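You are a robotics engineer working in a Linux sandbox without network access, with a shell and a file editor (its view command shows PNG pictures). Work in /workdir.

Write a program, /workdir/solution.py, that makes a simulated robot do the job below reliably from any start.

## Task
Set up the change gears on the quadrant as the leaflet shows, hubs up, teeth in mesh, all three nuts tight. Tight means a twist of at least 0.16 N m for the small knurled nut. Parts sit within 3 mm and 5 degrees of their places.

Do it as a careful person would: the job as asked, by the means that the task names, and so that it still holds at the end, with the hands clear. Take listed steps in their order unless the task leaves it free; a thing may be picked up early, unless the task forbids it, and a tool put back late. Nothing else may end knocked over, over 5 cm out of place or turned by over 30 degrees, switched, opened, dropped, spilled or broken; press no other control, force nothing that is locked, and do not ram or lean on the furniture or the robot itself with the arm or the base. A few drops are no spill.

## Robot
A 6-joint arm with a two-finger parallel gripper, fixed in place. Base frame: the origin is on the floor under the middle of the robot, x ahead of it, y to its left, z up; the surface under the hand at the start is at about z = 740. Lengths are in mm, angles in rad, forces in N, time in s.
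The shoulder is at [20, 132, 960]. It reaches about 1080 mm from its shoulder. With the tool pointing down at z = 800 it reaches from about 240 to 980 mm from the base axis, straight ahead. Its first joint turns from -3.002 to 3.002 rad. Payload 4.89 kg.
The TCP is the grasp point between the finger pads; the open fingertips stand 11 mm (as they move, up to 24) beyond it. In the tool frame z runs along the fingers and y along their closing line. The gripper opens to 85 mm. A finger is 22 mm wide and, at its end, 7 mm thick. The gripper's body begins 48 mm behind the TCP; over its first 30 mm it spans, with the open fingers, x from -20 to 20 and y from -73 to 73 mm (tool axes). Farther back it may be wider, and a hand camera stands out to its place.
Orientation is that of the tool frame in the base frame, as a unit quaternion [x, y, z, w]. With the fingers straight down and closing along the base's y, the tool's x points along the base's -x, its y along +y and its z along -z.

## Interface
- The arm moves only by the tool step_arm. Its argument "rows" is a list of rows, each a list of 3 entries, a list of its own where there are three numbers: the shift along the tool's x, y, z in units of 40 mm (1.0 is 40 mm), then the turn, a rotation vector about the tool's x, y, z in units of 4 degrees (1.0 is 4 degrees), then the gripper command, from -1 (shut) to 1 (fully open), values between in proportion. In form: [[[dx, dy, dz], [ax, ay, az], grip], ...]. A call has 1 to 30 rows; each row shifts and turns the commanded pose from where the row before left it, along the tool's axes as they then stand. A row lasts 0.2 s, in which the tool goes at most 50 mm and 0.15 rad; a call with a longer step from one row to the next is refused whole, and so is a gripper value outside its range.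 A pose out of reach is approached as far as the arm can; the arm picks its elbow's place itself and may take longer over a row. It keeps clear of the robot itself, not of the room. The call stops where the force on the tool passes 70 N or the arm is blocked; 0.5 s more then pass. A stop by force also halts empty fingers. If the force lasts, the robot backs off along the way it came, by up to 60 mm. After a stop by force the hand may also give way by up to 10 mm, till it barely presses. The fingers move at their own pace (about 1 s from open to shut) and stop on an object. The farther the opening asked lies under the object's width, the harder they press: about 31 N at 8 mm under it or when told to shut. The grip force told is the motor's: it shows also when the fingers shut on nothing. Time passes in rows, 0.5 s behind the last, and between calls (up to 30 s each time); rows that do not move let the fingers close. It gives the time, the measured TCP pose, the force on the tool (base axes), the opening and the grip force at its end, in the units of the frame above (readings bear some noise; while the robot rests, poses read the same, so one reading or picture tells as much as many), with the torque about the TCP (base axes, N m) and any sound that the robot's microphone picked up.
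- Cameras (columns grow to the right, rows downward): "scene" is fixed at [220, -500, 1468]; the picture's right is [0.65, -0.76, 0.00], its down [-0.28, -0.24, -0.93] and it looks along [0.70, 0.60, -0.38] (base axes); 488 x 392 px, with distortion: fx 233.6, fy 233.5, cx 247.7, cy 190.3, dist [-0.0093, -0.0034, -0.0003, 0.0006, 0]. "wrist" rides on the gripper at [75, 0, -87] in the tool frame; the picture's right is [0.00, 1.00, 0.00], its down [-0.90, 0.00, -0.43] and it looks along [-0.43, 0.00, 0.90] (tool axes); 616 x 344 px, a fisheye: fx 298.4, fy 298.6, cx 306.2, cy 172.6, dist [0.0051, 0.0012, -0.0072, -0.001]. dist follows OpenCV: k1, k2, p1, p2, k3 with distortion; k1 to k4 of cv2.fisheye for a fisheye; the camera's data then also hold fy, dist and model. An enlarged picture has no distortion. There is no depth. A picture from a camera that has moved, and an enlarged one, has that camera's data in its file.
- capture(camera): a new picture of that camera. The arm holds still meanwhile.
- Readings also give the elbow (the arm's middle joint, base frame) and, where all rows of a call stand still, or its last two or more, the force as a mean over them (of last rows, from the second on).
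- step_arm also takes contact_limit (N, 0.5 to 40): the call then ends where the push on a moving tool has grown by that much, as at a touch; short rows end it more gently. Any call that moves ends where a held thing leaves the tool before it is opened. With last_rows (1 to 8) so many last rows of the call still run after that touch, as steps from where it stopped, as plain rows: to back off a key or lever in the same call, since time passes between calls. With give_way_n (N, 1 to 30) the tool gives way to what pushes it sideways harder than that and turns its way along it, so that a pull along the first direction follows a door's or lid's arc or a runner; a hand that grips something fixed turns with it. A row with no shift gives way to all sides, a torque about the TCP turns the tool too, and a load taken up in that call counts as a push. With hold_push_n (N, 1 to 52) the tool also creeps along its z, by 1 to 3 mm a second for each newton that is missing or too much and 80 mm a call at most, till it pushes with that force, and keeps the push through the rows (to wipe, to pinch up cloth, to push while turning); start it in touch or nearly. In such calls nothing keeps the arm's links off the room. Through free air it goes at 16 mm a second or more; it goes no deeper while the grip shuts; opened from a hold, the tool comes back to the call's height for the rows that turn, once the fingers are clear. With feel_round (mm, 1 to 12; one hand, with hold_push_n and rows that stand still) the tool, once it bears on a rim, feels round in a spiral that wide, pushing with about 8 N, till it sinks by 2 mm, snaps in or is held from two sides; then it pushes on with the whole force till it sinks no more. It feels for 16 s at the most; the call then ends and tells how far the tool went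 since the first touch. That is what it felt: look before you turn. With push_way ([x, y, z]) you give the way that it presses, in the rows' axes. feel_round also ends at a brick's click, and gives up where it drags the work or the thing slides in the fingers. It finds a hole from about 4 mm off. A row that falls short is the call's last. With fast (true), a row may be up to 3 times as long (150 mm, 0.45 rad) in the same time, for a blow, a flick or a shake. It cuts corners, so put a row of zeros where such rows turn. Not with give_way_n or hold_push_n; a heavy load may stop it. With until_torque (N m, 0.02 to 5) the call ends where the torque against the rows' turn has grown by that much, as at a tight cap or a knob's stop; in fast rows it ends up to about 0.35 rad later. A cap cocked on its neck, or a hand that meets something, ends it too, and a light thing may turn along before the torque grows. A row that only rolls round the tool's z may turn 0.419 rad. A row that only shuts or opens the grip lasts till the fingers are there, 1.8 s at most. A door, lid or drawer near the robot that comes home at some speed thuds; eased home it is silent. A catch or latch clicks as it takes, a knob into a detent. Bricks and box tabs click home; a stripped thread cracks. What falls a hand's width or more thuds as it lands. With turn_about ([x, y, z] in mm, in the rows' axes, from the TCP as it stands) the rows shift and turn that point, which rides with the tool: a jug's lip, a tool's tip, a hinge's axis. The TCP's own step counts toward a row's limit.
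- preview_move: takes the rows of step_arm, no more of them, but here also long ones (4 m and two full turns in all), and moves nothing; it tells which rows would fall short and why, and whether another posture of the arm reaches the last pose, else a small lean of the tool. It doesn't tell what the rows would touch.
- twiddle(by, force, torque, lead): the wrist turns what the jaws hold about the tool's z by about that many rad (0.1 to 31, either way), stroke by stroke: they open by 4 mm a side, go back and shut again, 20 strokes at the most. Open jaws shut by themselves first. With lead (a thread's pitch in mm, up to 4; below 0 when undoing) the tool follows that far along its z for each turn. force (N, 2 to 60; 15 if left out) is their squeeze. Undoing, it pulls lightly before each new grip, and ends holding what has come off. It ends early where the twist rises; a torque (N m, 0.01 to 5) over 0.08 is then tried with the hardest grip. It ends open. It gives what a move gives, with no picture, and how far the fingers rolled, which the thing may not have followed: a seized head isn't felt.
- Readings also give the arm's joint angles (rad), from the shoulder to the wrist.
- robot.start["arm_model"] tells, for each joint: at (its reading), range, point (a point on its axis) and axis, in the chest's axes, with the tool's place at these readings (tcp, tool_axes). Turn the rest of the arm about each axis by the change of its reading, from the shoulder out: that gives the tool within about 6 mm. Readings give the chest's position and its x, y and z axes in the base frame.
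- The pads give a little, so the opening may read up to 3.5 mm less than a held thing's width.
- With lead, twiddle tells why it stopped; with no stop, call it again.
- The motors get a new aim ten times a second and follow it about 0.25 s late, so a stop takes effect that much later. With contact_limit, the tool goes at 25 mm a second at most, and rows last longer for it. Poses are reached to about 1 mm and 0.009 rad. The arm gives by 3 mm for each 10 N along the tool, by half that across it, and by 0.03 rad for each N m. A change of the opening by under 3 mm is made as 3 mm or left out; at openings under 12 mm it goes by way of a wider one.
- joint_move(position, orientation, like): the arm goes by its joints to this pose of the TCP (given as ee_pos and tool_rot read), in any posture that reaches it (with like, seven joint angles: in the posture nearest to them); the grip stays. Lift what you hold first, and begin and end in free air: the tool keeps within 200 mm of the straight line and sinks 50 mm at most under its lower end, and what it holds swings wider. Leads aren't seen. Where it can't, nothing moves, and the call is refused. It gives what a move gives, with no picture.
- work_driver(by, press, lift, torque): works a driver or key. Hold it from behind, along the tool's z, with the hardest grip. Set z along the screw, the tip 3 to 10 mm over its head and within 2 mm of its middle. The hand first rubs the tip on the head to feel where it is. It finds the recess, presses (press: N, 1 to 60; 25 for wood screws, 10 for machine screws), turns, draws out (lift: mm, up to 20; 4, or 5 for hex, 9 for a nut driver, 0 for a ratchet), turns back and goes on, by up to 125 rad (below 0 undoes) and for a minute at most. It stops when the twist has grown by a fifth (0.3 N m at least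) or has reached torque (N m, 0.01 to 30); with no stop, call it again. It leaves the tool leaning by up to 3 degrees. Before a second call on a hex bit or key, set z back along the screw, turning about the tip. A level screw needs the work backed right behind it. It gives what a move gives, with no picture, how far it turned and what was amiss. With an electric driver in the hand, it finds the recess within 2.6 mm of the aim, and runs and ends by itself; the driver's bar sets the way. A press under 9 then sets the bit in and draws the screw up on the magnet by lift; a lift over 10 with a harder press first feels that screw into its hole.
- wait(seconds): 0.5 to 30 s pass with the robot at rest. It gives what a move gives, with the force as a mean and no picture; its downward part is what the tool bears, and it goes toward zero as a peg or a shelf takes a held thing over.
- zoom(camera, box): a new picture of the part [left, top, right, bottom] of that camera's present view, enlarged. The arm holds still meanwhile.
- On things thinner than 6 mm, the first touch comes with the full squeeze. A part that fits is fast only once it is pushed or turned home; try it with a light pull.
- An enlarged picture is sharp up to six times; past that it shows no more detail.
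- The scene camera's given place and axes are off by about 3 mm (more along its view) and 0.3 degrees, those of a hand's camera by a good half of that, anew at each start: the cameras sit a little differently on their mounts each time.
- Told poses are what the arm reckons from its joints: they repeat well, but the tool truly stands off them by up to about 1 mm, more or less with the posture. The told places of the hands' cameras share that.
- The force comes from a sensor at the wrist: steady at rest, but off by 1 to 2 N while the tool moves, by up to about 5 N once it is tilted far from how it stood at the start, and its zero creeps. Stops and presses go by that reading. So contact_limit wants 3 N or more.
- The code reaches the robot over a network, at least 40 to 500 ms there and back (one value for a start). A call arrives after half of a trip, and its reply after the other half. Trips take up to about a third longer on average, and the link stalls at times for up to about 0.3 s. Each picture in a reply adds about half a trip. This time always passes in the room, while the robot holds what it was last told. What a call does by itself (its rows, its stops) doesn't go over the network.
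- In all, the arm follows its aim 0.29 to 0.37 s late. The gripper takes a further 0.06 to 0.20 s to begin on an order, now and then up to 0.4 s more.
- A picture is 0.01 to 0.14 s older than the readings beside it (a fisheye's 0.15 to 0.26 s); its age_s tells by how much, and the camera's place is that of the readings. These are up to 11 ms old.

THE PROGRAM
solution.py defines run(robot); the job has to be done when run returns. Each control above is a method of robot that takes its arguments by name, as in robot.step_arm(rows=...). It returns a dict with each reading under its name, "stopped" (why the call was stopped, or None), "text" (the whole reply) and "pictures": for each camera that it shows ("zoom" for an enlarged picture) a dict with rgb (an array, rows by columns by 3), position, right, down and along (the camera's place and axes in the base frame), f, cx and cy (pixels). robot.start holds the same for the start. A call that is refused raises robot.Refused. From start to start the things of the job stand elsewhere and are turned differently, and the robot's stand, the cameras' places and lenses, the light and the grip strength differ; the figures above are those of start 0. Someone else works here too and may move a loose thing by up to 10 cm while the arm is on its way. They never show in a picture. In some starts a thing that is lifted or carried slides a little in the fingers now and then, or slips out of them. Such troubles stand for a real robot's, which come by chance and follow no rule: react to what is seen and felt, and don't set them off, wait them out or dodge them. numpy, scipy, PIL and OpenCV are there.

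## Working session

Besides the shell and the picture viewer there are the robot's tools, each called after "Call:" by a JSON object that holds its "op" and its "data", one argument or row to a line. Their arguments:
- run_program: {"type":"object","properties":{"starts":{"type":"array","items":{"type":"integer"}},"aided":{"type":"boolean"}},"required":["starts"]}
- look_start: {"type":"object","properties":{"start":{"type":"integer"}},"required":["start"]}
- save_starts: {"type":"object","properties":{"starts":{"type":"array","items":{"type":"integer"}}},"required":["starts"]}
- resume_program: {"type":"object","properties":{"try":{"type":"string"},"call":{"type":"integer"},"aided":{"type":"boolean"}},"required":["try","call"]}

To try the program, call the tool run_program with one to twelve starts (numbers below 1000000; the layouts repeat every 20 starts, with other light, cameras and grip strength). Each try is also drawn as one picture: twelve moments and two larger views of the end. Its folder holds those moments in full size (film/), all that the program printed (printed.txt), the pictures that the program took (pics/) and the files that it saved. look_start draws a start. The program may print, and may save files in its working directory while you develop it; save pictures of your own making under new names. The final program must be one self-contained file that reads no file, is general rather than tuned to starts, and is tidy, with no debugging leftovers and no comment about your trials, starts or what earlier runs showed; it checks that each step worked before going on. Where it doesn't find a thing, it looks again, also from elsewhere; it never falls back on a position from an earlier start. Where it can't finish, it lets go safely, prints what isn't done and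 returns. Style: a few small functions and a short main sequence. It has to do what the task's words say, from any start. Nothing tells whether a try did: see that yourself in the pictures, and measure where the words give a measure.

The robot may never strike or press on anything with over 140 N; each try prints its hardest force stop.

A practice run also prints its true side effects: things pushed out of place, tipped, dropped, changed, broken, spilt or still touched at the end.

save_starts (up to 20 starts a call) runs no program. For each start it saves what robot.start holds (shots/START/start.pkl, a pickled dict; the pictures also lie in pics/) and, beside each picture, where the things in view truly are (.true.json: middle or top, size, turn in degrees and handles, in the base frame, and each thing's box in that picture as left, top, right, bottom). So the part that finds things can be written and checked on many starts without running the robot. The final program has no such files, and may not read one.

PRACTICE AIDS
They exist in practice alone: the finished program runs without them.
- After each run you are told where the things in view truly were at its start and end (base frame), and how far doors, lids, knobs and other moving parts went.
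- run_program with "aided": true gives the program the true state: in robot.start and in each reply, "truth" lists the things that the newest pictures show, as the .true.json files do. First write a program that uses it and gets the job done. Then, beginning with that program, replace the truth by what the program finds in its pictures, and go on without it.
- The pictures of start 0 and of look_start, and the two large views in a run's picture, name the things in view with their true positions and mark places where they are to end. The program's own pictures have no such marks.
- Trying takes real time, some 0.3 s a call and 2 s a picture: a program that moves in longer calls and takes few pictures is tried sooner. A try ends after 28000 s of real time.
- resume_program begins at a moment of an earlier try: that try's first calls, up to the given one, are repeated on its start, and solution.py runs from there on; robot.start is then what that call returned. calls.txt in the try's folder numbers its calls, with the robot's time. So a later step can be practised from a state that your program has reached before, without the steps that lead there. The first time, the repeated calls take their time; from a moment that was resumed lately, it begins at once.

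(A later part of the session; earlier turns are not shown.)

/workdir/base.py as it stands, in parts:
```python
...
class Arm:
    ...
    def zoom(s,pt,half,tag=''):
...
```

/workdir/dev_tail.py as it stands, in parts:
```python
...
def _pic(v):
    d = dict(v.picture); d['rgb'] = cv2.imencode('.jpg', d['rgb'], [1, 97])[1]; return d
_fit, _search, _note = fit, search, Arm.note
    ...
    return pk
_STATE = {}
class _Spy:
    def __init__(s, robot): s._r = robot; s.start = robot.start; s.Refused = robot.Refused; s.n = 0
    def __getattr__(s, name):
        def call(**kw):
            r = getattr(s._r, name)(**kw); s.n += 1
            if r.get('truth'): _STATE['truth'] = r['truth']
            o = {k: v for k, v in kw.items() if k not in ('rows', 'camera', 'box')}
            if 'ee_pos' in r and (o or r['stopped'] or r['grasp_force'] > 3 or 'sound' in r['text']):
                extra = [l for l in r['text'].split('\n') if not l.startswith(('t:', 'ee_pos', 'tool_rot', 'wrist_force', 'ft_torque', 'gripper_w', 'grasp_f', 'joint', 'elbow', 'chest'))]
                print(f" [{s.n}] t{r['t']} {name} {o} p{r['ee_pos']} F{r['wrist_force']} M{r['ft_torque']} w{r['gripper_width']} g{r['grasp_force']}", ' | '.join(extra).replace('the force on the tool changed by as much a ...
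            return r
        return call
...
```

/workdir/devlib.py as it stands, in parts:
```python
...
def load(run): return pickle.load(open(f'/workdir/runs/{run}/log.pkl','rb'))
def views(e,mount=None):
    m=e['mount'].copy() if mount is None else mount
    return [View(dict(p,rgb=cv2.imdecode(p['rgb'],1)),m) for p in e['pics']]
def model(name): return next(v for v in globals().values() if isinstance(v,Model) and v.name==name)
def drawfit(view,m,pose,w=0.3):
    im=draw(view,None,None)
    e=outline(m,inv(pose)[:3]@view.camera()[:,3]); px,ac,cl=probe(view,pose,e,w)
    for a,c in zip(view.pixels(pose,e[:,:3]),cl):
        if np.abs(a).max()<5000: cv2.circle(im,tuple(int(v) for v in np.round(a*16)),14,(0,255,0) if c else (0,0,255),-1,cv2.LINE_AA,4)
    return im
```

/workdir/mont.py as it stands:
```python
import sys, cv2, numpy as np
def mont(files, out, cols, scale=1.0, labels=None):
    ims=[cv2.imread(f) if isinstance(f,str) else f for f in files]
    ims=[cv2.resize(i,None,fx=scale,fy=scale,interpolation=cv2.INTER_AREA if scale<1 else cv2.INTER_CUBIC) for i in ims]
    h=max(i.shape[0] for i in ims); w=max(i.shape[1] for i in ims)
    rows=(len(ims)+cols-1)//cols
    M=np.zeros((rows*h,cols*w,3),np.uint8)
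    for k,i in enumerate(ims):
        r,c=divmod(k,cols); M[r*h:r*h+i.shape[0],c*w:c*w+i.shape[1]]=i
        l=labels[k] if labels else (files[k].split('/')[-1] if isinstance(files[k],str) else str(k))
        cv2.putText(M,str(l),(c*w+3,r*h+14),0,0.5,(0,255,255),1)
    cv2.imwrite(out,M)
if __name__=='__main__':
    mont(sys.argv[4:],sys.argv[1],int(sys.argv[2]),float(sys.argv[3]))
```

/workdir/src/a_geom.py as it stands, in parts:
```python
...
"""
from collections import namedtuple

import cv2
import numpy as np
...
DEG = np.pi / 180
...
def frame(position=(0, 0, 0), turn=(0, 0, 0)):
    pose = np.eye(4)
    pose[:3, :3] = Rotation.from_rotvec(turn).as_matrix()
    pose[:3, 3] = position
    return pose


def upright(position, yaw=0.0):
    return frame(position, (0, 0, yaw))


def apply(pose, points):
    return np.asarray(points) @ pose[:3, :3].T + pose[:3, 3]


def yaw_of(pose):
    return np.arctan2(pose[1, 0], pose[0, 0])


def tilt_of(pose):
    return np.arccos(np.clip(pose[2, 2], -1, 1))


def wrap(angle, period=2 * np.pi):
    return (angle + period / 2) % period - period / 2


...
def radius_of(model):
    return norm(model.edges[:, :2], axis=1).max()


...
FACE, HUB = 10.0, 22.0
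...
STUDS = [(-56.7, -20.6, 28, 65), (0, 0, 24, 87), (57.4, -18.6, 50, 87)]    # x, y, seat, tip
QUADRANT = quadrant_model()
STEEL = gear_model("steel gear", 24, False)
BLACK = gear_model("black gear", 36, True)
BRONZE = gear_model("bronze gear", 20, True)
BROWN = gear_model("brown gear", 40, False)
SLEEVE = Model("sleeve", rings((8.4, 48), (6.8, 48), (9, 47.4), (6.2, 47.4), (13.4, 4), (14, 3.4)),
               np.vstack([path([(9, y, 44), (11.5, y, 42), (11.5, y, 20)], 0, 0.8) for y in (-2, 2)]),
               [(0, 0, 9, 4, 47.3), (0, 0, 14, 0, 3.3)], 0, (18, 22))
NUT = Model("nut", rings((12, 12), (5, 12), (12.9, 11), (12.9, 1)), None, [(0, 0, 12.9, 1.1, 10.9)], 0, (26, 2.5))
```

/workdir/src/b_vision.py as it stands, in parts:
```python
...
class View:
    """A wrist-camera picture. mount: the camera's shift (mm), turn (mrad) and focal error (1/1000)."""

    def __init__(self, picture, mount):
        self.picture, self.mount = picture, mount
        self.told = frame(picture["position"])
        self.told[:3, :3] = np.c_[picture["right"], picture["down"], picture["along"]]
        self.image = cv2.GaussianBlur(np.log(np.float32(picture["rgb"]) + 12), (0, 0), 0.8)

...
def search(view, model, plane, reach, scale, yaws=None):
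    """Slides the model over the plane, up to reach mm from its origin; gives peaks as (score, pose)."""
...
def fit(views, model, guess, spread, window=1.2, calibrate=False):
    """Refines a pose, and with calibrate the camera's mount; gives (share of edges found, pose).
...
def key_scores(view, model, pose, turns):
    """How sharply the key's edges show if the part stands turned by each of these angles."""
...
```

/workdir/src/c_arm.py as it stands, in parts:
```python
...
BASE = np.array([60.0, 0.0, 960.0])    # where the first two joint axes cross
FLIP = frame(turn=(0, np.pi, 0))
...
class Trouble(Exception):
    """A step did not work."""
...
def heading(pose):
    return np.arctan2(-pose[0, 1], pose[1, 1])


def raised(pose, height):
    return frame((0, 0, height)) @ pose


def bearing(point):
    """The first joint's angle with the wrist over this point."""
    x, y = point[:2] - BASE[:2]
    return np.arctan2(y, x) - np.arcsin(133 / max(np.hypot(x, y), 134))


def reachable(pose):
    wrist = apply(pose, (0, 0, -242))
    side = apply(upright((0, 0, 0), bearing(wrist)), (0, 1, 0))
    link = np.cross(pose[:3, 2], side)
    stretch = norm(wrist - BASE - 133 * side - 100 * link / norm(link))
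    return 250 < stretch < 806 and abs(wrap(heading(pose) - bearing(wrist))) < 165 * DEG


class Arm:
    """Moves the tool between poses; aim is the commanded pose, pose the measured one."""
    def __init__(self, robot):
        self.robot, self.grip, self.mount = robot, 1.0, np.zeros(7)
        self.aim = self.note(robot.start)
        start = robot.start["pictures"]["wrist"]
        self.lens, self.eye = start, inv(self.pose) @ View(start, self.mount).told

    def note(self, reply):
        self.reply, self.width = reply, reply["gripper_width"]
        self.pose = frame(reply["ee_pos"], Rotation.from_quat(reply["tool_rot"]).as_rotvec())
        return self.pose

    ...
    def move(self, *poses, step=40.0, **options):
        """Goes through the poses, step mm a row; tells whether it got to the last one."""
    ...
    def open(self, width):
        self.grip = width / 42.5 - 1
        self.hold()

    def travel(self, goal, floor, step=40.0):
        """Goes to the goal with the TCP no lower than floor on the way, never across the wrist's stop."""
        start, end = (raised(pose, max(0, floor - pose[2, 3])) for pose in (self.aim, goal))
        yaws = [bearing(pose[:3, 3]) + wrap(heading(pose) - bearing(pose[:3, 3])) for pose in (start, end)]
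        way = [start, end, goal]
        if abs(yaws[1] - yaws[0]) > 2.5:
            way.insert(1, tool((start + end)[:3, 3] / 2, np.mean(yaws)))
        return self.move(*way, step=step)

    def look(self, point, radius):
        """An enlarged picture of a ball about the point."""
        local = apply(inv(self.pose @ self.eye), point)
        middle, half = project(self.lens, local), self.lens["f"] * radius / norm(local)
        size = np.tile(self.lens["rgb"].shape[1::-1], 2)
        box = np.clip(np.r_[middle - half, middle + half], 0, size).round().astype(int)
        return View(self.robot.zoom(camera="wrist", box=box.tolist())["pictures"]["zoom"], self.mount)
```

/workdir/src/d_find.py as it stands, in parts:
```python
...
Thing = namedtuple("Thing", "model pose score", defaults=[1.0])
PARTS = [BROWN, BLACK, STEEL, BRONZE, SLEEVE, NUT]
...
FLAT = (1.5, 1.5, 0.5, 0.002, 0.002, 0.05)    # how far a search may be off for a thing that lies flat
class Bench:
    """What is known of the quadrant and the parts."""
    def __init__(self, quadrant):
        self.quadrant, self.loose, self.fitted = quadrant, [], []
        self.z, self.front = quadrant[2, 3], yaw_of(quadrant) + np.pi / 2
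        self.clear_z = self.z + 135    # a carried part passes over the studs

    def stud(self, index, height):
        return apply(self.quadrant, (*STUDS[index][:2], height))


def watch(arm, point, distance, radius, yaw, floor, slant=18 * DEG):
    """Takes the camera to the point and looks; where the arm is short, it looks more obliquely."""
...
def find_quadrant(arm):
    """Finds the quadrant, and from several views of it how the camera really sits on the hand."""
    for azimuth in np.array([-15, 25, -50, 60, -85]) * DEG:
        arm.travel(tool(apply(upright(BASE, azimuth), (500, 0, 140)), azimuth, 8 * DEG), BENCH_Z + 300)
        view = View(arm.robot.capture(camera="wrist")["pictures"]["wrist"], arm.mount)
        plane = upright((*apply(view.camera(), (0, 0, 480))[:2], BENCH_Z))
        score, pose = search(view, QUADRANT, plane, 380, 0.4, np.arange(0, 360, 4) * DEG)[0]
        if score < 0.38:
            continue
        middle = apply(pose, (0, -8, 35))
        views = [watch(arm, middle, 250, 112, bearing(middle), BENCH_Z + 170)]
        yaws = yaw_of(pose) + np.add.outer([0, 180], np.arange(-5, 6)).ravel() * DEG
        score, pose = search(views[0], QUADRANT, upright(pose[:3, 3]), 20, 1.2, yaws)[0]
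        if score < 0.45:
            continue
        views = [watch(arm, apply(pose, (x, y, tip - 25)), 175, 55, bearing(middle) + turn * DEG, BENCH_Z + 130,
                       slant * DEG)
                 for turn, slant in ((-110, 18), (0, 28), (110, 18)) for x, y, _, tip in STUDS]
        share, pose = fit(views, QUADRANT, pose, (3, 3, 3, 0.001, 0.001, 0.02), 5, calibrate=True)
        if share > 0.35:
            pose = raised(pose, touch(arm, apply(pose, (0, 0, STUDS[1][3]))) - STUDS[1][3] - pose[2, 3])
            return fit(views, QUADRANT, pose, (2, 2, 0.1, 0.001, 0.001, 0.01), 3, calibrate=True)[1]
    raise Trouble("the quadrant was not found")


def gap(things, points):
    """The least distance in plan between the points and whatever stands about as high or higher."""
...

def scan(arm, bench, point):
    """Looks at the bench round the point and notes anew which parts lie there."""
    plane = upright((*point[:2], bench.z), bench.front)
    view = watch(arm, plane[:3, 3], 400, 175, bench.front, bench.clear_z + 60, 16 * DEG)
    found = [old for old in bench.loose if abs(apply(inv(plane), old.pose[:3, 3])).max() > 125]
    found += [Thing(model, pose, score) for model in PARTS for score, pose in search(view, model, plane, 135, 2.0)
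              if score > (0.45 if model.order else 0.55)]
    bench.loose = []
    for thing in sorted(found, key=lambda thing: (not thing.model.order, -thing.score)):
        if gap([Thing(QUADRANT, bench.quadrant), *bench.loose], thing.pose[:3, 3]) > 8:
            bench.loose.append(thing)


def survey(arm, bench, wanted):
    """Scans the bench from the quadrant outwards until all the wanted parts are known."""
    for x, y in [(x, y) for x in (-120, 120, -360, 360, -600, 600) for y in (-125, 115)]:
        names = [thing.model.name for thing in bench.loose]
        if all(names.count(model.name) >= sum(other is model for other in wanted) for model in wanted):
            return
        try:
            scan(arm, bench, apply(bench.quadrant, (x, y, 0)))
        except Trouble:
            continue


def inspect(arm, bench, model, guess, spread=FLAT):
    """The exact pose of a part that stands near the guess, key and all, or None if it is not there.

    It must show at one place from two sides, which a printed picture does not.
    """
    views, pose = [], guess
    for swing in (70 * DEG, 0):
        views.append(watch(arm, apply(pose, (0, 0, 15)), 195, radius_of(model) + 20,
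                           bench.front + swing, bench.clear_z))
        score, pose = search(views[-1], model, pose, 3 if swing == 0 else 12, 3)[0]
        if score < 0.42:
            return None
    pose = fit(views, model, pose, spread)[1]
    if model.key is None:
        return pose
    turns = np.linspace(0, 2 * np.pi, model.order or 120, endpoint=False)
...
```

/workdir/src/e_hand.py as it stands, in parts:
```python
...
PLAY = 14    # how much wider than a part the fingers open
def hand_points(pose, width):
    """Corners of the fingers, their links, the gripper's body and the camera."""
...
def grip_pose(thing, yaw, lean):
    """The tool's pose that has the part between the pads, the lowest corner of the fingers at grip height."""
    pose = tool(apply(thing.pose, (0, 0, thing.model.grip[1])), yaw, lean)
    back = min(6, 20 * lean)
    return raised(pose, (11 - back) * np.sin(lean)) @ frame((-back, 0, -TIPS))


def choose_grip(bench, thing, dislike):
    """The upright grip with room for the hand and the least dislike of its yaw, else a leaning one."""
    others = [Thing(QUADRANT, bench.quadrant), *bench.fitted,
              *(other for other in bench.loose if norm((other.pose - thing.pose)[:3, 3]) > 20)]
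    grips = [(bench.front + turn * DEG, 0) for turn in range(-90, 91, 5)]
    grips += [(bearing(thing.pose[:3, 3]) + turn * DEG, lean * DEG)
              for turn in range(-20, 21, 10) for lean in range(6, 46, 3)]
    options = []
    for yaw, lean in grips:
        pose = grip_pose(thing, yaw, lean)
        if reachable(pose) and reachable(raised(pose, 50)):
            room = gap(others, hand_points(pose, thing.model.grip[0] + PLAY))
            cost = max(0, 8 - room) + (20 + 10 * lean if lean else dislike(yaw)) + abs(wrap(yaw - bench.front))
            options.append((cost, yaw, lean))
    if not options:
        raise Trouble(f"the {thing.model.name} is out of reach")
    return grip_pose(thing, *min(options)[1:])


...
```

View /workdir/v/a.png

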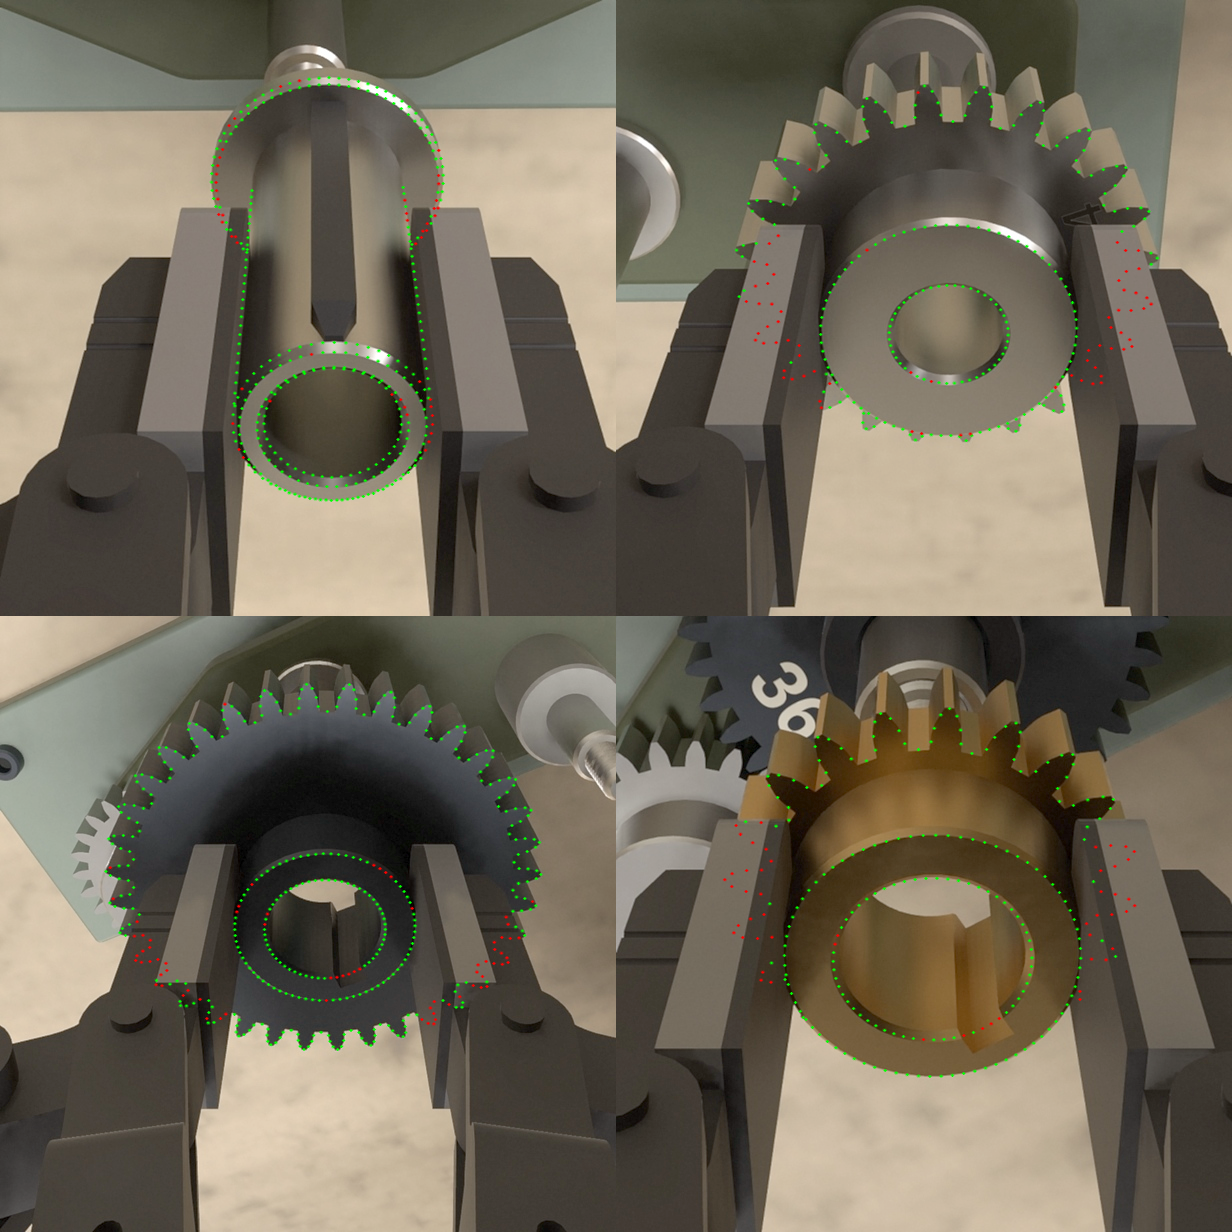

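```bash
cd /workdir && cp -r src src_old1 && python3 - <<'E'
import re
p='src/b_vision.py'; s=open(p).read()
s=s.replace('''    def __init__(self, picture, mount):
        self.picture, self.mount = picture, mount
        self.told = frame(picture["position"])
        self.told[:3, :3] = np.c_[picture["right"], picture["down"], picture["along"]]
''','''    def __init__(self, picture, told, mount):
        self.picture, self.told, self.mount = picture, told, mount
''')
open(p,'w').write(s)
p='src/c_arm.py'; s=open(p).read()
s=s.replace('''        start = robot.start["pictures"]["wrist"]
        self.lens, self.eye = start, inv(self.pose) @ View(start, self.mount).told
''','''        self.lens = robot.start["pictures"]["wrist"]
        camera = np.transpose([self.lens[name] for name in ("right", "down", "along", "position")])
        self.eye = inv(self.pose) @ np.vstack([camera, (0, 0, 0, 1)])
''')
s=s.replace('''        return View(self.robot.zoom(camera="wrist", box=box.tolist())["pictures"]["zoom"], self.mount)
''','''        return self.view(self.robot.zoom(camera="wrist", box=box.tolist())["pictures"]["zoom"])

    def view(self, picture):
        return View(picture, self.pose @ self.eye, self.mount)
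''')
s=s.replace('''        return self.move(*way, step=step)
''','''        if not self.move(*way, step=step):
            raise Trouble("the arm was stopped on its way")
''')
open(p,'w').write(s)
p='src/d_find.py'; s=open(p).read()
s=s.replace('View(arm.robot.capture(camera="wrist")["pictures"]["wrist"], arm.mount)','arm.view(arm.robot.capture(camera="wrist")["pictures"]["wrist"])')
s=s[:s.index('def scan(')]
s=s.replace('''        self.quadrant, self.loose, self.fitted = quadrant, [], []
        self.z, self.front = quadrant[2, 3], yaw_of(quadrant) + np.pi / 2
        self.clear_z = self.z + 135    # a carried part passes over the studs

    def stud(self, index, height):
        return apply(self.quadrant, (*STUDS[index][:2], height))
''','''        self.quadrant, self.loose, self.ghosts, self.fitted = quadrant, [], [], {}
        self.z, self.front = quadrant[2, 3], yaw_of(quadrant) + np.pi / 2
        self.clear_z = self.z + 135    # at this height the empty hand passes over the studs

    def stud(self, index, height):
        return apply(self.quadrant, (*STUDS[index][:2], height))

    def things(self):
        return [Thing(QUADRANT, self.quadrant), *self.fitted.values(), *self.loose]

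    def forget(self, thing):
        self.loose = [other for other in self.loose if not same(other, thing)]


def same(a, b):
    return a.model is b.model and norm((a.pose - b.pose)[:2, 3]) < 15
''')
s+='''def scan(arm, bench, point):
    """Looks at the bench round the point and notes anew which parts lie there."""
    plane = upright((*point[:2], bench.z), bench.front)
    view = watch(arm, plane[:3, 3], 400, 175, bench.front, bench.clear_z + 60, 16 * DEG)
    found = [old for old in bench.loose if abs(apply(inv(plane), old.pose[:3, 3])).max() > 125]
    found += [Thing(model, pose, score) for model in PARTS for score, pose in search(view, model, plane, 135, 2.0)
              if score > (0.45 if model.order else 0.55)]
    bench.loose = []
    for thing in sorted(found, key=lambda thing: (not thing.model.order, -thing.score)):
        if gap(bench.things(), thing.pose[:3, 3]) > 8 and not any(same(thing, ghost) for ghost in bench.ghosts):
            bench.loose.append(thing)


def survey(arm, bench, wanted):
    """Scans the bench from the quadrant outwards until all the wanted parts are known."""
    for x, y in [(x, y) for x in (-120, 120, -360, 360, -600, 600) for y in (-125, 115)]:
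        names = [thing.model.name for thing in bench.loose]
        if all(names.count(model.name) >= sum(other is model for other in wanted) for model in wanted):
            return
        with suppress(Trouble):
            scan(arm, bench, apply(bench.quadrant, (x, y, 0)))


def inspect(arm, bench, model, guess, spread=FLAT):
    """The exact pose of a part that stands near the guess, and its views; None if it is not there.

    It must show at one place from two sides, which a printed picture does not.
    """
    views, pose = [], guess
    for swing in (70 * DEG, 0):
        views.append(watch(arm, apply(pose, (0, 0, 15)), 195, radius_of(model) + 20,
                           bench.front + swing, bench.clear_z))
        score, pose = search(views[-1], model, pose, 3 if swing == 0 else 12, 3)[0]
        if score < 0.42:
            return None, views
    return fit(views, model, pose, spread)[1], views


def find_key(arm, bench, model, pose, views):
    """The pose turned so that its x axis points at the key, looking from more sides until that is clear."""
    turns = np.linspace(0, 2 * np.pi, model.order or 120, endpoint=False)
    for swing in (-110 * DEG, 130 * DEG, None):
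        scores = sum(key_scores(view, model, pose, turns) for view in views)
        best = turns[scores.argmax()]
        if swing is None or scores.max() > 0.25 + scores[abs(wrap(turns - best)) > 30 * DEG].max():
            return pose @ upright((0, 0, 0), best)
        views.append(watch(arm, apply(pose, (0, 0, 15)), 195, 35, bench.front + swing, bench.clear_z))


def locate(arm, bench, model):
    """A loose part of this kind as it lies now; searches the bench again if it is not where it was."""
    for _ in range(8):
        survey(arm, bench, [model])
        known = [thing for thing in bench.loose if thing.model is model]
        if not known:
            break
        thing = max(known, key=lambda thing: thing.score)
        pose, views = inspect(arm, bench, model, thing.pose)
        if pose is not None:
            return Thing(model, pose if model.key is None else find_key(arm, bench, model, pose, views))
        bench.ghosts.append(thing)
        scan(arm, bench, thing.pose[:3, 3])
    bench.ghosts = []
    raise Trouble(f"the {model.name} was not found")
'''
open(p,'w').write(s)
p='src/a_geom.py'; s=open(p).read()
s=s.replace("from collections import namedtuple\n","from collections import namedtuple\nfrom contextlib import suppress\n")
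open(p,'w').write(s)

p='src/e_hand.py'; s=open(p).read()
s=s[:s.index('def choose_grip(')]
s+='''def awkwardness(bench, model, pose):
    """Grows as the hand at this pose has less room or the wrist is farther round."""
    if not (reachable(pose) and reachable(raised(pose, 60))):
        return np.inf
    room = gap(bench.things(), hand_points(pose, model.grip[0] + PLAY))
    return max(0, 10 - room) + wrap(heading(pose) - bearing(pose[:3, 3])) ** 2


def choose_grip(bench, thing, goal):
    """The best upright grip, also for the goal pose if that is set; a leaning one where none will do."""
    options = []
    for yaw in bench.front + np.arange(-120, 121, 5) * DEG:
        pose = grip_pose(thing, yaw, 0)
        cost = awkwardness(bench, thing.model, pose)
        if goal is not None:
            cost += awkwardness(bench, thing.model, goal @ inv(thing.pose) @ pose)
        options.append((cost, yaw, 0))
    for yaw in bearing(thing.pose[:3, 3]) + np.arange(-40, 41, 10) * DEG:
        options += [(30 + 10 * lean + awkwardness(bench, thing.model, grip_pose(thing, yaw, lean)), yaw, lean)
                    for lean in np.arange(6, 46, 3) * DEG]
    if thing.model is SLEEVE:    # the key stays between the pads
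        options = [(cost + 60 * max(0, abs(np.sin(yaw - yaw_of(thing.pose))) - 0.4), yaw, lean)
                   for cost, yaw, lean in options]
    cost, yaw, lean = min(options)
    if cost == np.inf:
        raise Trouble(f"the {thing.model.name} is out of reach")
    return grip_pose(thing, yaw, lean)


def holds(arm, model):
    return arm.grip == -1 and abs(arm.width - model.grip[0] + 1) < 4


def pick(arm, bench, thing, grip):
    """Takes the part up, after a last look that it is still there; gives its pose in the hand."""
    model = thing.model
    arm.open(model.grip[0] + PLAY)
    arm.travel(raised(grip, 45), 0)
    view = arm.look(apply(thing.pose, (0, 0, 15)), radius_of(model) + 15)
    if search(view, model, thing.pose, 2, 3, [0.0])[0][0] < 0.35:
        raise Trouble(f"the {model.name} has been moved")
    if not arm.move(grip, step=5, contact_limit=6):
        raise Trouble("the fingers met something")
    arm.open(0)
    if not holds(arm, model):
        raise Trouble(f"the grip missed the {model.name}")
    return inv(arm.pose) @ thing.pose


def carry(arm, bench, held, goal):
    """Brings the held part to the goal pose: low over the bench, rising only to pass over the quadrant."""
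    start = arm.aim @ held
    line = np.linspace(start[:3, 3], goal[:3, 3], 100) * (1, 1, 0)
    near = [gap(bench.things()[:1], point) < 65 for point in line]
    low, high = (bench.z + height - (arm.aim @ held - arm.aim)[2, 3] for height in (35, 99))
    if any(near) and not near[0]:
        arm.travel(frame(line[near.index(True)] - line[0]) @ raised(arm.aim, low - arm.aim[2, 3]), low, 20)
    arm.travel(goal @ inv(held), high if any(near) else low, 20)


def in_hand(arm, model, held):
    """Measures how the part sits between the fingers."""
    guess = arm.pose @ held
    view = arm.look(apply(guess, (0, 0, model.solids[0][4] / 2)), max(radius_of(model) + 8, 30))
    pose = search(view, model, guess, 6, 4, np.arange(-2, 3) * DEG if model.order else None)[0][1]
    share, pose = fit([view], model, pose, (2, 2, 2, 0.03, 0.03, 0.03))
    if share < 0.45 or not holds(arm, model):
        raise Trouble(f"the {model.name} does not sit well in the hand")
    return inv(arm.pose) @ pose


def let_go(arm, width):
    arm.open(width)
    arm.move(raised(arm.aim, 50), step=15)


def set_down(arm, bench, model, held):
    """Puts the held part on a free place of the bench within easy reach."""
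    def cost(pose):
        room = gap(bench.things(), pose[:3, 3]) - radius_of(model)
        far = norm(pose[:2, 3] - BASE[:2])
        return 50 * max(0, 30 - room) + 50 * max(0, abs(far - 600) - 170) + norm((pose - now)[:3, 3])

    now = arm.pose @ held
    spot = min((upright(apply(bench.quadrant, (x, y, 0)), yaw_of(now))
                for x in range(-300, 301, 25) for y in range(-200, 1, 25)), key=cost)
    carry(arm, bench, held, raised(spot, 35))
    arm.move(raised(spot, -8) @ inv(held), step=2, contact_limit=5)
    let_go(arm, model.grip[0] + PLAY)
    bench.loose.append(Thing(model, spot))
'''
open(p,'w').write(s)
open('src/f_main.py','w').write('''

# ---------------------------------------------------------------- the job

# key: the fitted part whose key this one follows; mate: the gear it meshes with
Step = namedtuple("Step", "name model stud seat key mate", defaults=[None, None])
STEPS = [Step("sleeve", SLEEVE, 1, 24),
         Step("steel gear", STEEL, 0, 28),
         Step("black gear", BLACK, 1, 28, key="sleeve", mate="steel gear"),
         Step("bronze gear", BRONZE, 1, 50, key="black gear"),
         Step("brown gear", BROWN, 2, 50, mate="bronze gear"),
         Step("first nut", NUT, 0, 50.5),
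         Step("second nut", NUT, 1, 72.5),
         Step("third nut", NUT, 2, 72.5)]
THREAD, PITCH, TORQUE = 14.5, 1.25, 0.25


def meshing_yaw(model, position, mate, near):
    """The yaw closest to near at which the gear's teeth fall between those of its mate."""
    x, y = position[:2] - mate.pose[:2, 3]
    line = np.arctan2(y, x)
    yaw = line + np.pi + (np.pi - mate.model.order * (yaw_of(mate.pose) - line)) / model.order
    return near + wrap(yaw - near, 2 * np.pi / model.order)


def seat_of(bench, step, held=None):
    """The pose in which the part goes on its stud: by the key, or else as suits the hand that holds it."""
    place = bench.stud(step.stud, step.seat)
    if step.key:
        return upright(place, yaw_of(bench.fitted[step.key].pose))
    if held is not None:
        return min((upright(place, yaw * DEG) for yaw in range(0, 360, 5)),
                   key=lambda pose: awkwardness(bench, step.model, pose @ inv(held)))


def height(arm, bench, held):
    return (arm.pose @ held)[2, 3] - bench.z


def line_up(arm, held, poses):
    """Lowers the part through the poses; gives the shift that makes up for what the arm misses sideways."""
    trim = np.eye(4)
    for pose in poses:
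        if not arm.move(trim @ pose @ inv(held), step=3, contact_limit=8):
            break
        trim[:2, 3] += 0.8 * (pose - arm.pose @ held)[:2, 3]
    return trim


def slide_on(arm, bench, step, held, seat):
    """Lowers the sleeve or a gear to its seat, turning a gear so that the teeth mesh."""
    shoulder = STUDS[step.stud][3] - THREAD - step.seat
    meshed = seat
    if step.mate:
        meshed = upright(seat[:3, 3], meshing_yaw(step.model, seat[:3, 3], bench.fitted[step.mate], yaw_of(seat)))
    trim = line_up(arm, held, [raised(seat, shoulder + rise) for rise in (17, 10, 6, 3)])
    for pose in (raised(seat, FACE + 5), raised(meshed, FACE + 2), raised(meshed, -4)):
        if not arm.move(trim @ pose @ inv(held), step=2, contact_limit=8):
            break
    if height(arm, bench, held) > step.seat + 2:
        raise Trouble(f"the {step.name} did not go down to its seat")


def screw_on(arm, bench, step, held, seat):
    """Sets a nut on its stud and turns it down until it is tight."""
    trim = line_up(arm, held, [raised(seat, THREAD + rise) for rise in (8, 5, 3)])
    arm.move(trim @ raised(seat, THREAD - 6) @ inv(held), step=1, contact_limit=4)
    print('   height', apply(inv(bench.quadrant), (arm.pose @ held)[:3, 3]))
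    for k in range(5):
        arm.note(arm.robot.twiddle(by=25, force=15, torque=TORQUE, lead=PITCH))
        print('   height', apply(inv(bench.quadrant), (arm.pose @ held)[:3, 3]))
        arm.look(bench.stud(step.stud, step.seat + 10), 30)
    arm.aim = arm.pose


def seated(arm, bench, step, seat):
    """Looks whether the part is on its seat, and notes how it is turned."""
    pose, _ = inspect(arm, bench, step.model, seat, (1, 1, 2, 0.002, 0.002, 0.05))
    if pose is None or norm((pose - seat)[:3, 3]) > 2:
        return False
    period = 2 * np.pi / step.model.order if step.model.order else 1e-9
    bench.fitted[step.name] = Thing(step.model, upright(pose[:3, 3], yaw_of(seat) + wrap(yaw_of(pose) - yaw_of(seat), period)))
    return True


def attempt(arm, bench, step):
    """One go at a step; a part that stays in the hand is put back on the bench."""
    thing = locate(arm, bench, step.model)
    bench.forget(thing)
    held = None
    try:
        grip = choose_grip(bench, thing, seat_of(bench, step))
        held = pick(arm, bench, thing, grip)
        if tilt_of(grip @ FLIP) > 3 * DEG:
            raise Trouble(f"the {step.model.name} has to be brought nearer")
        seat = seat_of(bench, step, held)
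        carry(arm, bench, held, raised(seat, STUDS[step.stud][3] + 12 - step.seat))
        held = in_hand(arm, step.model, held)
        (screw_on if step.model is NUT else slide_on)(arm, bench, step, held, seat)
        seat = upright(seat[:3, 3], yaw_of(arm.pose @ held))
    except Trouble:
        if held is not None and holds(arm, step.model):
            set_down(arm, bench, step.model, held)
        else:
            let_go(arm, step.model.grip[0] + PLAY)
            scan(arm, bench, arm.pose[:3, 3])
        raise
    let_go(arm, step.model.grip[0] + 10)
    if not seated(arm, bench, step, seat):
        raise Trouble(f"the {step.name} is not on its seat")


def do_step(arm, bench, step, tries=5):
    for left in reversed(range(tries)):
        try:
            return attempt(arm, bench, step)
        except Trouble as trouble:
            print(f"{step.name}: {trouble}")
            if not left:
                raise


def run(robot):
    arm = Arm(robot)
    bench = Bench(find_quadrant(arm))
    survey(arm, bench, [step.model for step in STEPS])
    for step in STEPS:
        do_step(arm, bench, step)
''')
p='dev_tail.py'; s=open(p).read()
s=s.replace("d = dict(v.picture); d['rgb']","d = dict(v.picture); d['told'] = v.told; d['rgb']")
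s=s.replace("_STATE = {}\n","""_STATE = {}
_attempt = attempt
def attempt(arm, bench, step):
    print('=====', step.name, 'call', arm.robot.n)
    _pk.dump((bench.__dict__ | dict(loose=[(t.model.name, t.pose, t.score) for t in bench.loose], ghosts=[], fitted={k: (t.model.name, t.pose) for k, t in bench.fitted.items()}), arm.mount, arm.eye, {k: v for k, v in arm.lens.items()}, arm.aim, arm.grip), open(f'state_{arm.robot.n}.pkl', 'wb'))
    return _attempt(arm, bench, step)
_in_hand = in_hand
def in_hand(arm, model, held):
    h = _in_hand(arm, model, held); d = inv(held) @ h
    print('   in hand', h[:3, 3], 'moved', h[:3, 3] - held[:3, 3], Rotation.from_matrix(h[:3, :3] @ held[:3, :3].T).as_rotvec() / DEG)
    return h
""")
open(p,'w').write(s)
p='devlib.py'; s=open(p).read()
s=s.replace("return [View(dict(p,rgb=cv2.imdecode(p['rgb'],1)),m) for p in e['pics']]","return [View(dict(p,rgb=cv2.imdecode(p['rgb'],1)),p['told'] if 'told' in p else np.vstack([np.transpose([p[n] for n in ('right','down','along','position')]),(0,0,0,1)]),m) for p in e['pics']]")
open(p,'w').write(s)
E
./build.sh dev_tail.py
```

```text
823 solution.py
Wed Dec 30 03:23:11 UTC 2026
```

Call:
{"op": "run_program", "data": {
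  "starts": [42],
  "aided": true
}}

```text
start 42: the program crashed; ended at 961 s after 311 calls; force stops 0; side effects: none; picture: runs/009_start42/film.png
truly, at the start (base frame, mm): keyed sleeve middle [527.0, -490.0, 764.0], turned -33.0 degrees; bright steel gear middle [726.0, -287.0, 751.0], turned 134.0 degrees; black keyed gear middle [518.0, -645.0, 751.0], turned -41.0 degrees; bronze keyed gear middle [894.0, -347.0, 751.0], turned -95.0 degrees; brown fibre gear middle [908.0, -206.0, 751.0], turned 18.0 degrees; small knurled nut middle [545.0, -335.0, 746.0], turned 156.0 degrees; small knurled nut middle [582.0, -386.0, 746.0], turned -119.0 degrees; small knurled nut middle [452.0, -546.0, 746.0], turned 117.0 degrees
truly, at the end (base frame, mm): black keyed gear middle [518.0, -645.0, 751.0], turned -41.0 degrees; small knurled nut middle [452.0, -546.0, 746.0], turned 117.0 degrees; gear grease tin middle [601.0, -1025.0, 775.0], turned -35.0 degrees
 816.16] yaw -70.0 tilt 0.4 
   in hand [-0.03  0.04 35.84] moved [-0.37  0.15  0.48] [-0.08  0.4  -0.05]
 [120] t284.5 step_arm {'contact_limit': 8} p[696.8, -390.2, 842.7] F[0.2, -0.5, -2.0] M[0.05, 0.02, 0.01] w30.1 g27.5 
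 [121] t286.1 step_arm {'contact_limit': 8} p[696.9, -390.5, 836.1] F[0.3, -0.4, -1.8] M[0.07, 0.01, 0.02] w30.1 g27.9 
 [122] t287.6 step_arm {'contact_limit': 8} p[697.0, -390.4, 832.0] F[0.2, -0.2, -1.7] M[0.04, -0.01, 0.02] w30.1 g28.1 
 [123] t289.0 step_arm {'contact_limit': 8} p[696.4, -389.8, 828.7] F[0.5, -0.6, -2.0] M[0.1, 0.04, 0.01] w30.1 g27.4 
 [124] t291.2 step_arm {'contact_limit': 8} p[696.4, -390.3, 818.6] F[2.8, -2.9, -0.5] M[0.02, -0.01, 0.02] w30.1 g28.4 
 [125] t292.6 step_arm {'contact_limit': 8} p[696.6, -390.4, 815.1] F[3.2, -2.8, -0.5] M[-0.05, 0.0, 0.01] w30.1 g27.6 
 [126] t295.6 step_arm {'contact_limit': 8} p[696.9, -390.9, 803.3] F[0.7, -0.7, 0.6] M[0.02, -0.01, 0.01] w30.1 g28.2 stopped in row 9: TOUCH
  search steel gear [0.86] [ 697. -391.  768.]
  search steel gear [0.7] [ 697. -391.  768.]
  fit#18 steel gear 0.85 [ 696.65 -390.85  768.83] yaw -70.0 tilt 0.1 
===== black gear call 132
  search black gear [0.37] [ 518. -645.  740.]
black gear: the black gear was not found
===== black gear call 160
  search black gear [0.38] [ 518. -645.  740.]
black gear: the black gear was not found
===== black gear call 202
  search black gear [0.38] [ 518. -644.  740.]
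black gear: the black gear was not found
===== black gear call 246
  search black gear [0.38] [ 517. -644.  740.]
black gear: the black gear was not found
===== black gear call 289
black gear: the black gear was not found
cpu 283
Traceback (most recent call last):
  File "solution.py", line 822, in run
    try: _run(_Spy(robot))
         ~~~~^^^^^^^^^^^^^
  File "solution.py", line 772, in run
    do_step(arm, bench, step)
    ~~~~~~~^^^^^^^^^^^^^^^^^^
  File "solution.py", line 760, in do_step
    return attempt(arm, bench, step)
  File "solution.py", line 799, in attempt
    return _attempt(arm, bench, step)
  File "solution.py", line 732, in attempt
    thing = locate(arm, bench, step.model)
  File "solution.py", line 531, in locate
    raise Trouble(f"the {model.name} was not found")
<run_path>.Trouble: the black gear was not found
```

```bash
cd /workdir; cut -c1-220 runs/009_start42/printed.txt | head -50; ls runs/009_start42/pics | sed -n '25,50p' | tr '\n' ' '; sed -n '133,140p' runs/009_start42/calls.txt | cut -c1-200
```

```text
  search quadrant [0.5, 0.3, 0.28] [ 667. -443.  740.]
  search quadrant [0.69] [ 670. -442.  740.]
  fit#0 quadrant 0.25 [ 671.43 -443.44  738.35] yaw -135.0 tilt 0.0 [-0.32  0.16 -0.48 -4.3   3.1   1.58 -0.33]
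  search quadrant [0.26, 0.26, 0.26] [654. 172. 740.]
  search quadrant [0.56, 0.27, 0.26] [ 670. -443.  740.]
  search quadrant [0.75] [ 671. -443.  740.]
  fit#1 quadrant 0.43 [ 671.03 -445.07  739.23] yaw -134.9 tilt 0.1 [-2.09  1.56  0.3  -4.16  5.1   0.78 -5.95]
 [49] t116.1 step_arm {'contact_limit': 3} p[671.6, -445.0, 850.0] F[0.6, -0.5, 0.1] M[0.04, 0.04, 0.02] w3.7 g0.1 stopped in row 13: TOUCH
  fit#2 quadrant 0.44 [ 671.02 -445.06  739.6 ] yaw -134.9 tilt 0.2 [-2.1   1.77  0.3  -3.89  5.16  0.69 -7.71]
===== sleeve call 67
  search sleeve [0.84, 0.05] [ 527. -489.  740.]
  search sleeve [0.76] [ 527. -490.  740.]
  fit#11 sleeve 0.78 [ 526.49 -489.4   740.1 ] yaw -44.9 tilt 0.1 
  search sleeve [0.79] [ 526. -489.  740.]
 [80] t201.5 step_arm {'contact_limit': 6} p[527.3, -489.1, 785.4] F[0.4, -0.4, 0.1] M[0.06, 0.04, 0.01] w31.9 g0.1 
 [81] t203.5 step_arm {} p[527.3, -489.1, 785.4] F[0.0, -0.6, 0.4] M[0.08, 0.0, 0.0] w18.0 g28.4 mean force: [0.09, -0.52, 0.37]
 [82] t207.8 step_arm {} p[672.1, -444.8, 884.6] F[0.4, 0.0, -0.5] M[0.02, 0.03, -0.01] w18.0 g27.4 mean force: [0.71, -0.17, -0.69]
  search sleeve [0.66] [ 672. -445.  839.]
  fit#12 sleeve 0.76 [ 672.47 -444.85  839.09] yaw -35.0 tilt 0.4 
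   in hand [ 0.1  -0.24 45.51] moved [0.05 0.82 0.21] [ 0.15  0.05 -0.  ]
 [84] t210.1 step_arm {'contact_limit': 8} p[671.5, -445.6, 876.1] F[0.5, -0.2, -0.8] M[0.05, 0.04, 0.0] w18.0 g27.5 
 [85] t211.7 step_arm {'contact_limit': 8} p[670.8, -444.7, 868.9] F[0.4, -0.5, -0.5] M[0.08, 0.04, 0.01] w18.0 g27.7 
 [86] t213.1 step_arm {'contact_limit': 8} p[671.0, -444.7, 864.7] F[0.4, -0.5, -0.9] M[0.1, 0.03, 0.0] w18.0 g28.1 
 [87] t214.5 step_arm {'contact_limit': 8} p[670.9, -444.7, 861.9] F[0.5, -0.4, -0.9] M[0.08, 0.04, 0.0] w18.0 g27.7 
 [88] t219.3 step_arm {'contact_limit': 8} p[671.2, -445.4, 825.9] F[0.1, -0.5, -0.9] M[0.07, 0.0, 0.01] w18.0 g28.0 
 [89] t220.8 step_arm {'contact_limit': 8} p[671.2, -445.5, 822.9] F[0.4, -0.3, -0.4] M[0.04, 0.06, 0.01] w18.0 g28.2 
 [90] t223.6 step_arm {'contact_limit': 8} p[671.4, -445.3, 809.3] F[-2.5, -1.1, 6.2] M[0.13, 0.21, 0.01] w18.0 g28.1 
  search sleeve [0.71, 0.17] [ 672. -445.  764.]
  search sleeve [0.64] [ 672. -445.  764.]
  fit#13 sleeve 0.73 [ 671.33 -445.18  764.69] yaw -35.0 tilt 0.1 
===== steel gear call 96
  search steel gear [0.86] [ 726. -286.  740.]
  search steel gear [0.71] [ 725. -287.  740.]
  fit#14 steel gear 0.67 [ 725.06 -286.35  740.43] yaw -45.5 tilt 0.0 
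  search steel gear [0.03] [ 724. -285.  740.]
steel gear: the steel gear has been moved
===== steel gear call 107
  search steel gear [0.75] [ 755. -231.  740.]
  search steel gear [0.74] [ 755. -231.  740.]
  fit#16 steel gear 0.89 [ 754.88 -230.92  740.14] yaw -45.9 tilt 0.1 
  search steel gear [0.72] [ 755. -231.  740.]
 [115] t273.7 step_arm {'contact_limit': 6} p[755.5, -231.0, 775.4] F[0.4, -0.5, 0.1] M[0.09, 0.04, 0.01] w44.0 g0.1 
 [116] t275.5 step_arm {} p[755.4, -230.9, 775.5] F[0.6, -0.4, 0.1] M[0.07, 0.07, 0.02] w30.1 g27.6 mean force: [0.42, -0.28, 0.24]
 [117] t278.1 step_arm {} p[739.7, -274.8, 809.6] F[0.4, -0.2, -2.2] M[0.05, 0.05, 0.02] w30.1 g27.4 mean force: [0.4, -0.33, -1.98]
 [118] t282.1 step_arm {} p[697.1, -391.1, 852.0] F[0.3, -0.2, -2.0] M[0.05, 0.01, 0.01] w30.1 g28.1 mean force: [0.51, -0.33, -2.2]
  search steel gear [0.55] [ 697. -391.  817.]
  fit#17 steel gear 0.80 [ 696.89 -391.13  816.16] yaw -70.0 tilt 0.4 
   in hand [-0.03  0.04 35.84] moved [-0.37  0.15  0.48] [-0.08  0.4  -0.05]
 [120] t284.5 step_arm {'contact_limit': 8} p[696.8, -390.2, 842.7] F[0.2, -0.5, -2.0] M[0.05, 0.02, 0.01] w30.1 g27.5 
 [121] t286.1 step_arm {'contact_limit': 8} p[696.9, -390.5, 836.1] F[0.3, -0.4, -1.8] M[0.07, 0.01, 0.02] w30.1 g27.9 
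029_zoom.json 029_zoom.png 032_wrist.json 032_wrist.png 035_wrist.json 035_wrist.png 038_zoom.json 038_zoom.png 041_zoom.json 041_zoom.png 043_zoom.json 043_zoom.png 046_zoom.json 046_zoom.png 049_zoom.json 049_zoom.png 051_zoom.json 051_zoom.png 054_zoom.json 054_zoom.png 057_zoom.json 057_zoom.png 059_zoom.json 059_zoom.png 062_zoom.json 062_zoom.png 133 311.6 s step_arm
134 311.9 s zoom
135 316.2 s step_arm
136 316.5 s zoom
137 323.1 s step_arm
138 323.4 s zoom
139 328.8 s step_arm
140 329.1 s zoom
```

```bash
cd /workdir && ls runs/009_start42/pics | grep -E '13[2-9]|14[0-2]' | tr '\n' ' '; cat > t2.py <<'E'
from devlib import *
L=load('009_start42')
for n in (0,2):
    e=L[n]; mont([drawfit(v,QUADRANT,e['pose']) for v in views(e)],f'v/q{n}.png',3,0.75)
E
python3 t2.py; python3 mont.py v/a.png 2 1 runs/009_start42/pics/13[4-7]_zoom.png
```

```text
132_zoom.json 132_zoom.png 136_zoom.json 136_zoom.png 138_zoom.json 138_zoom.png 141_zoom.json 141_zoom.png 
```

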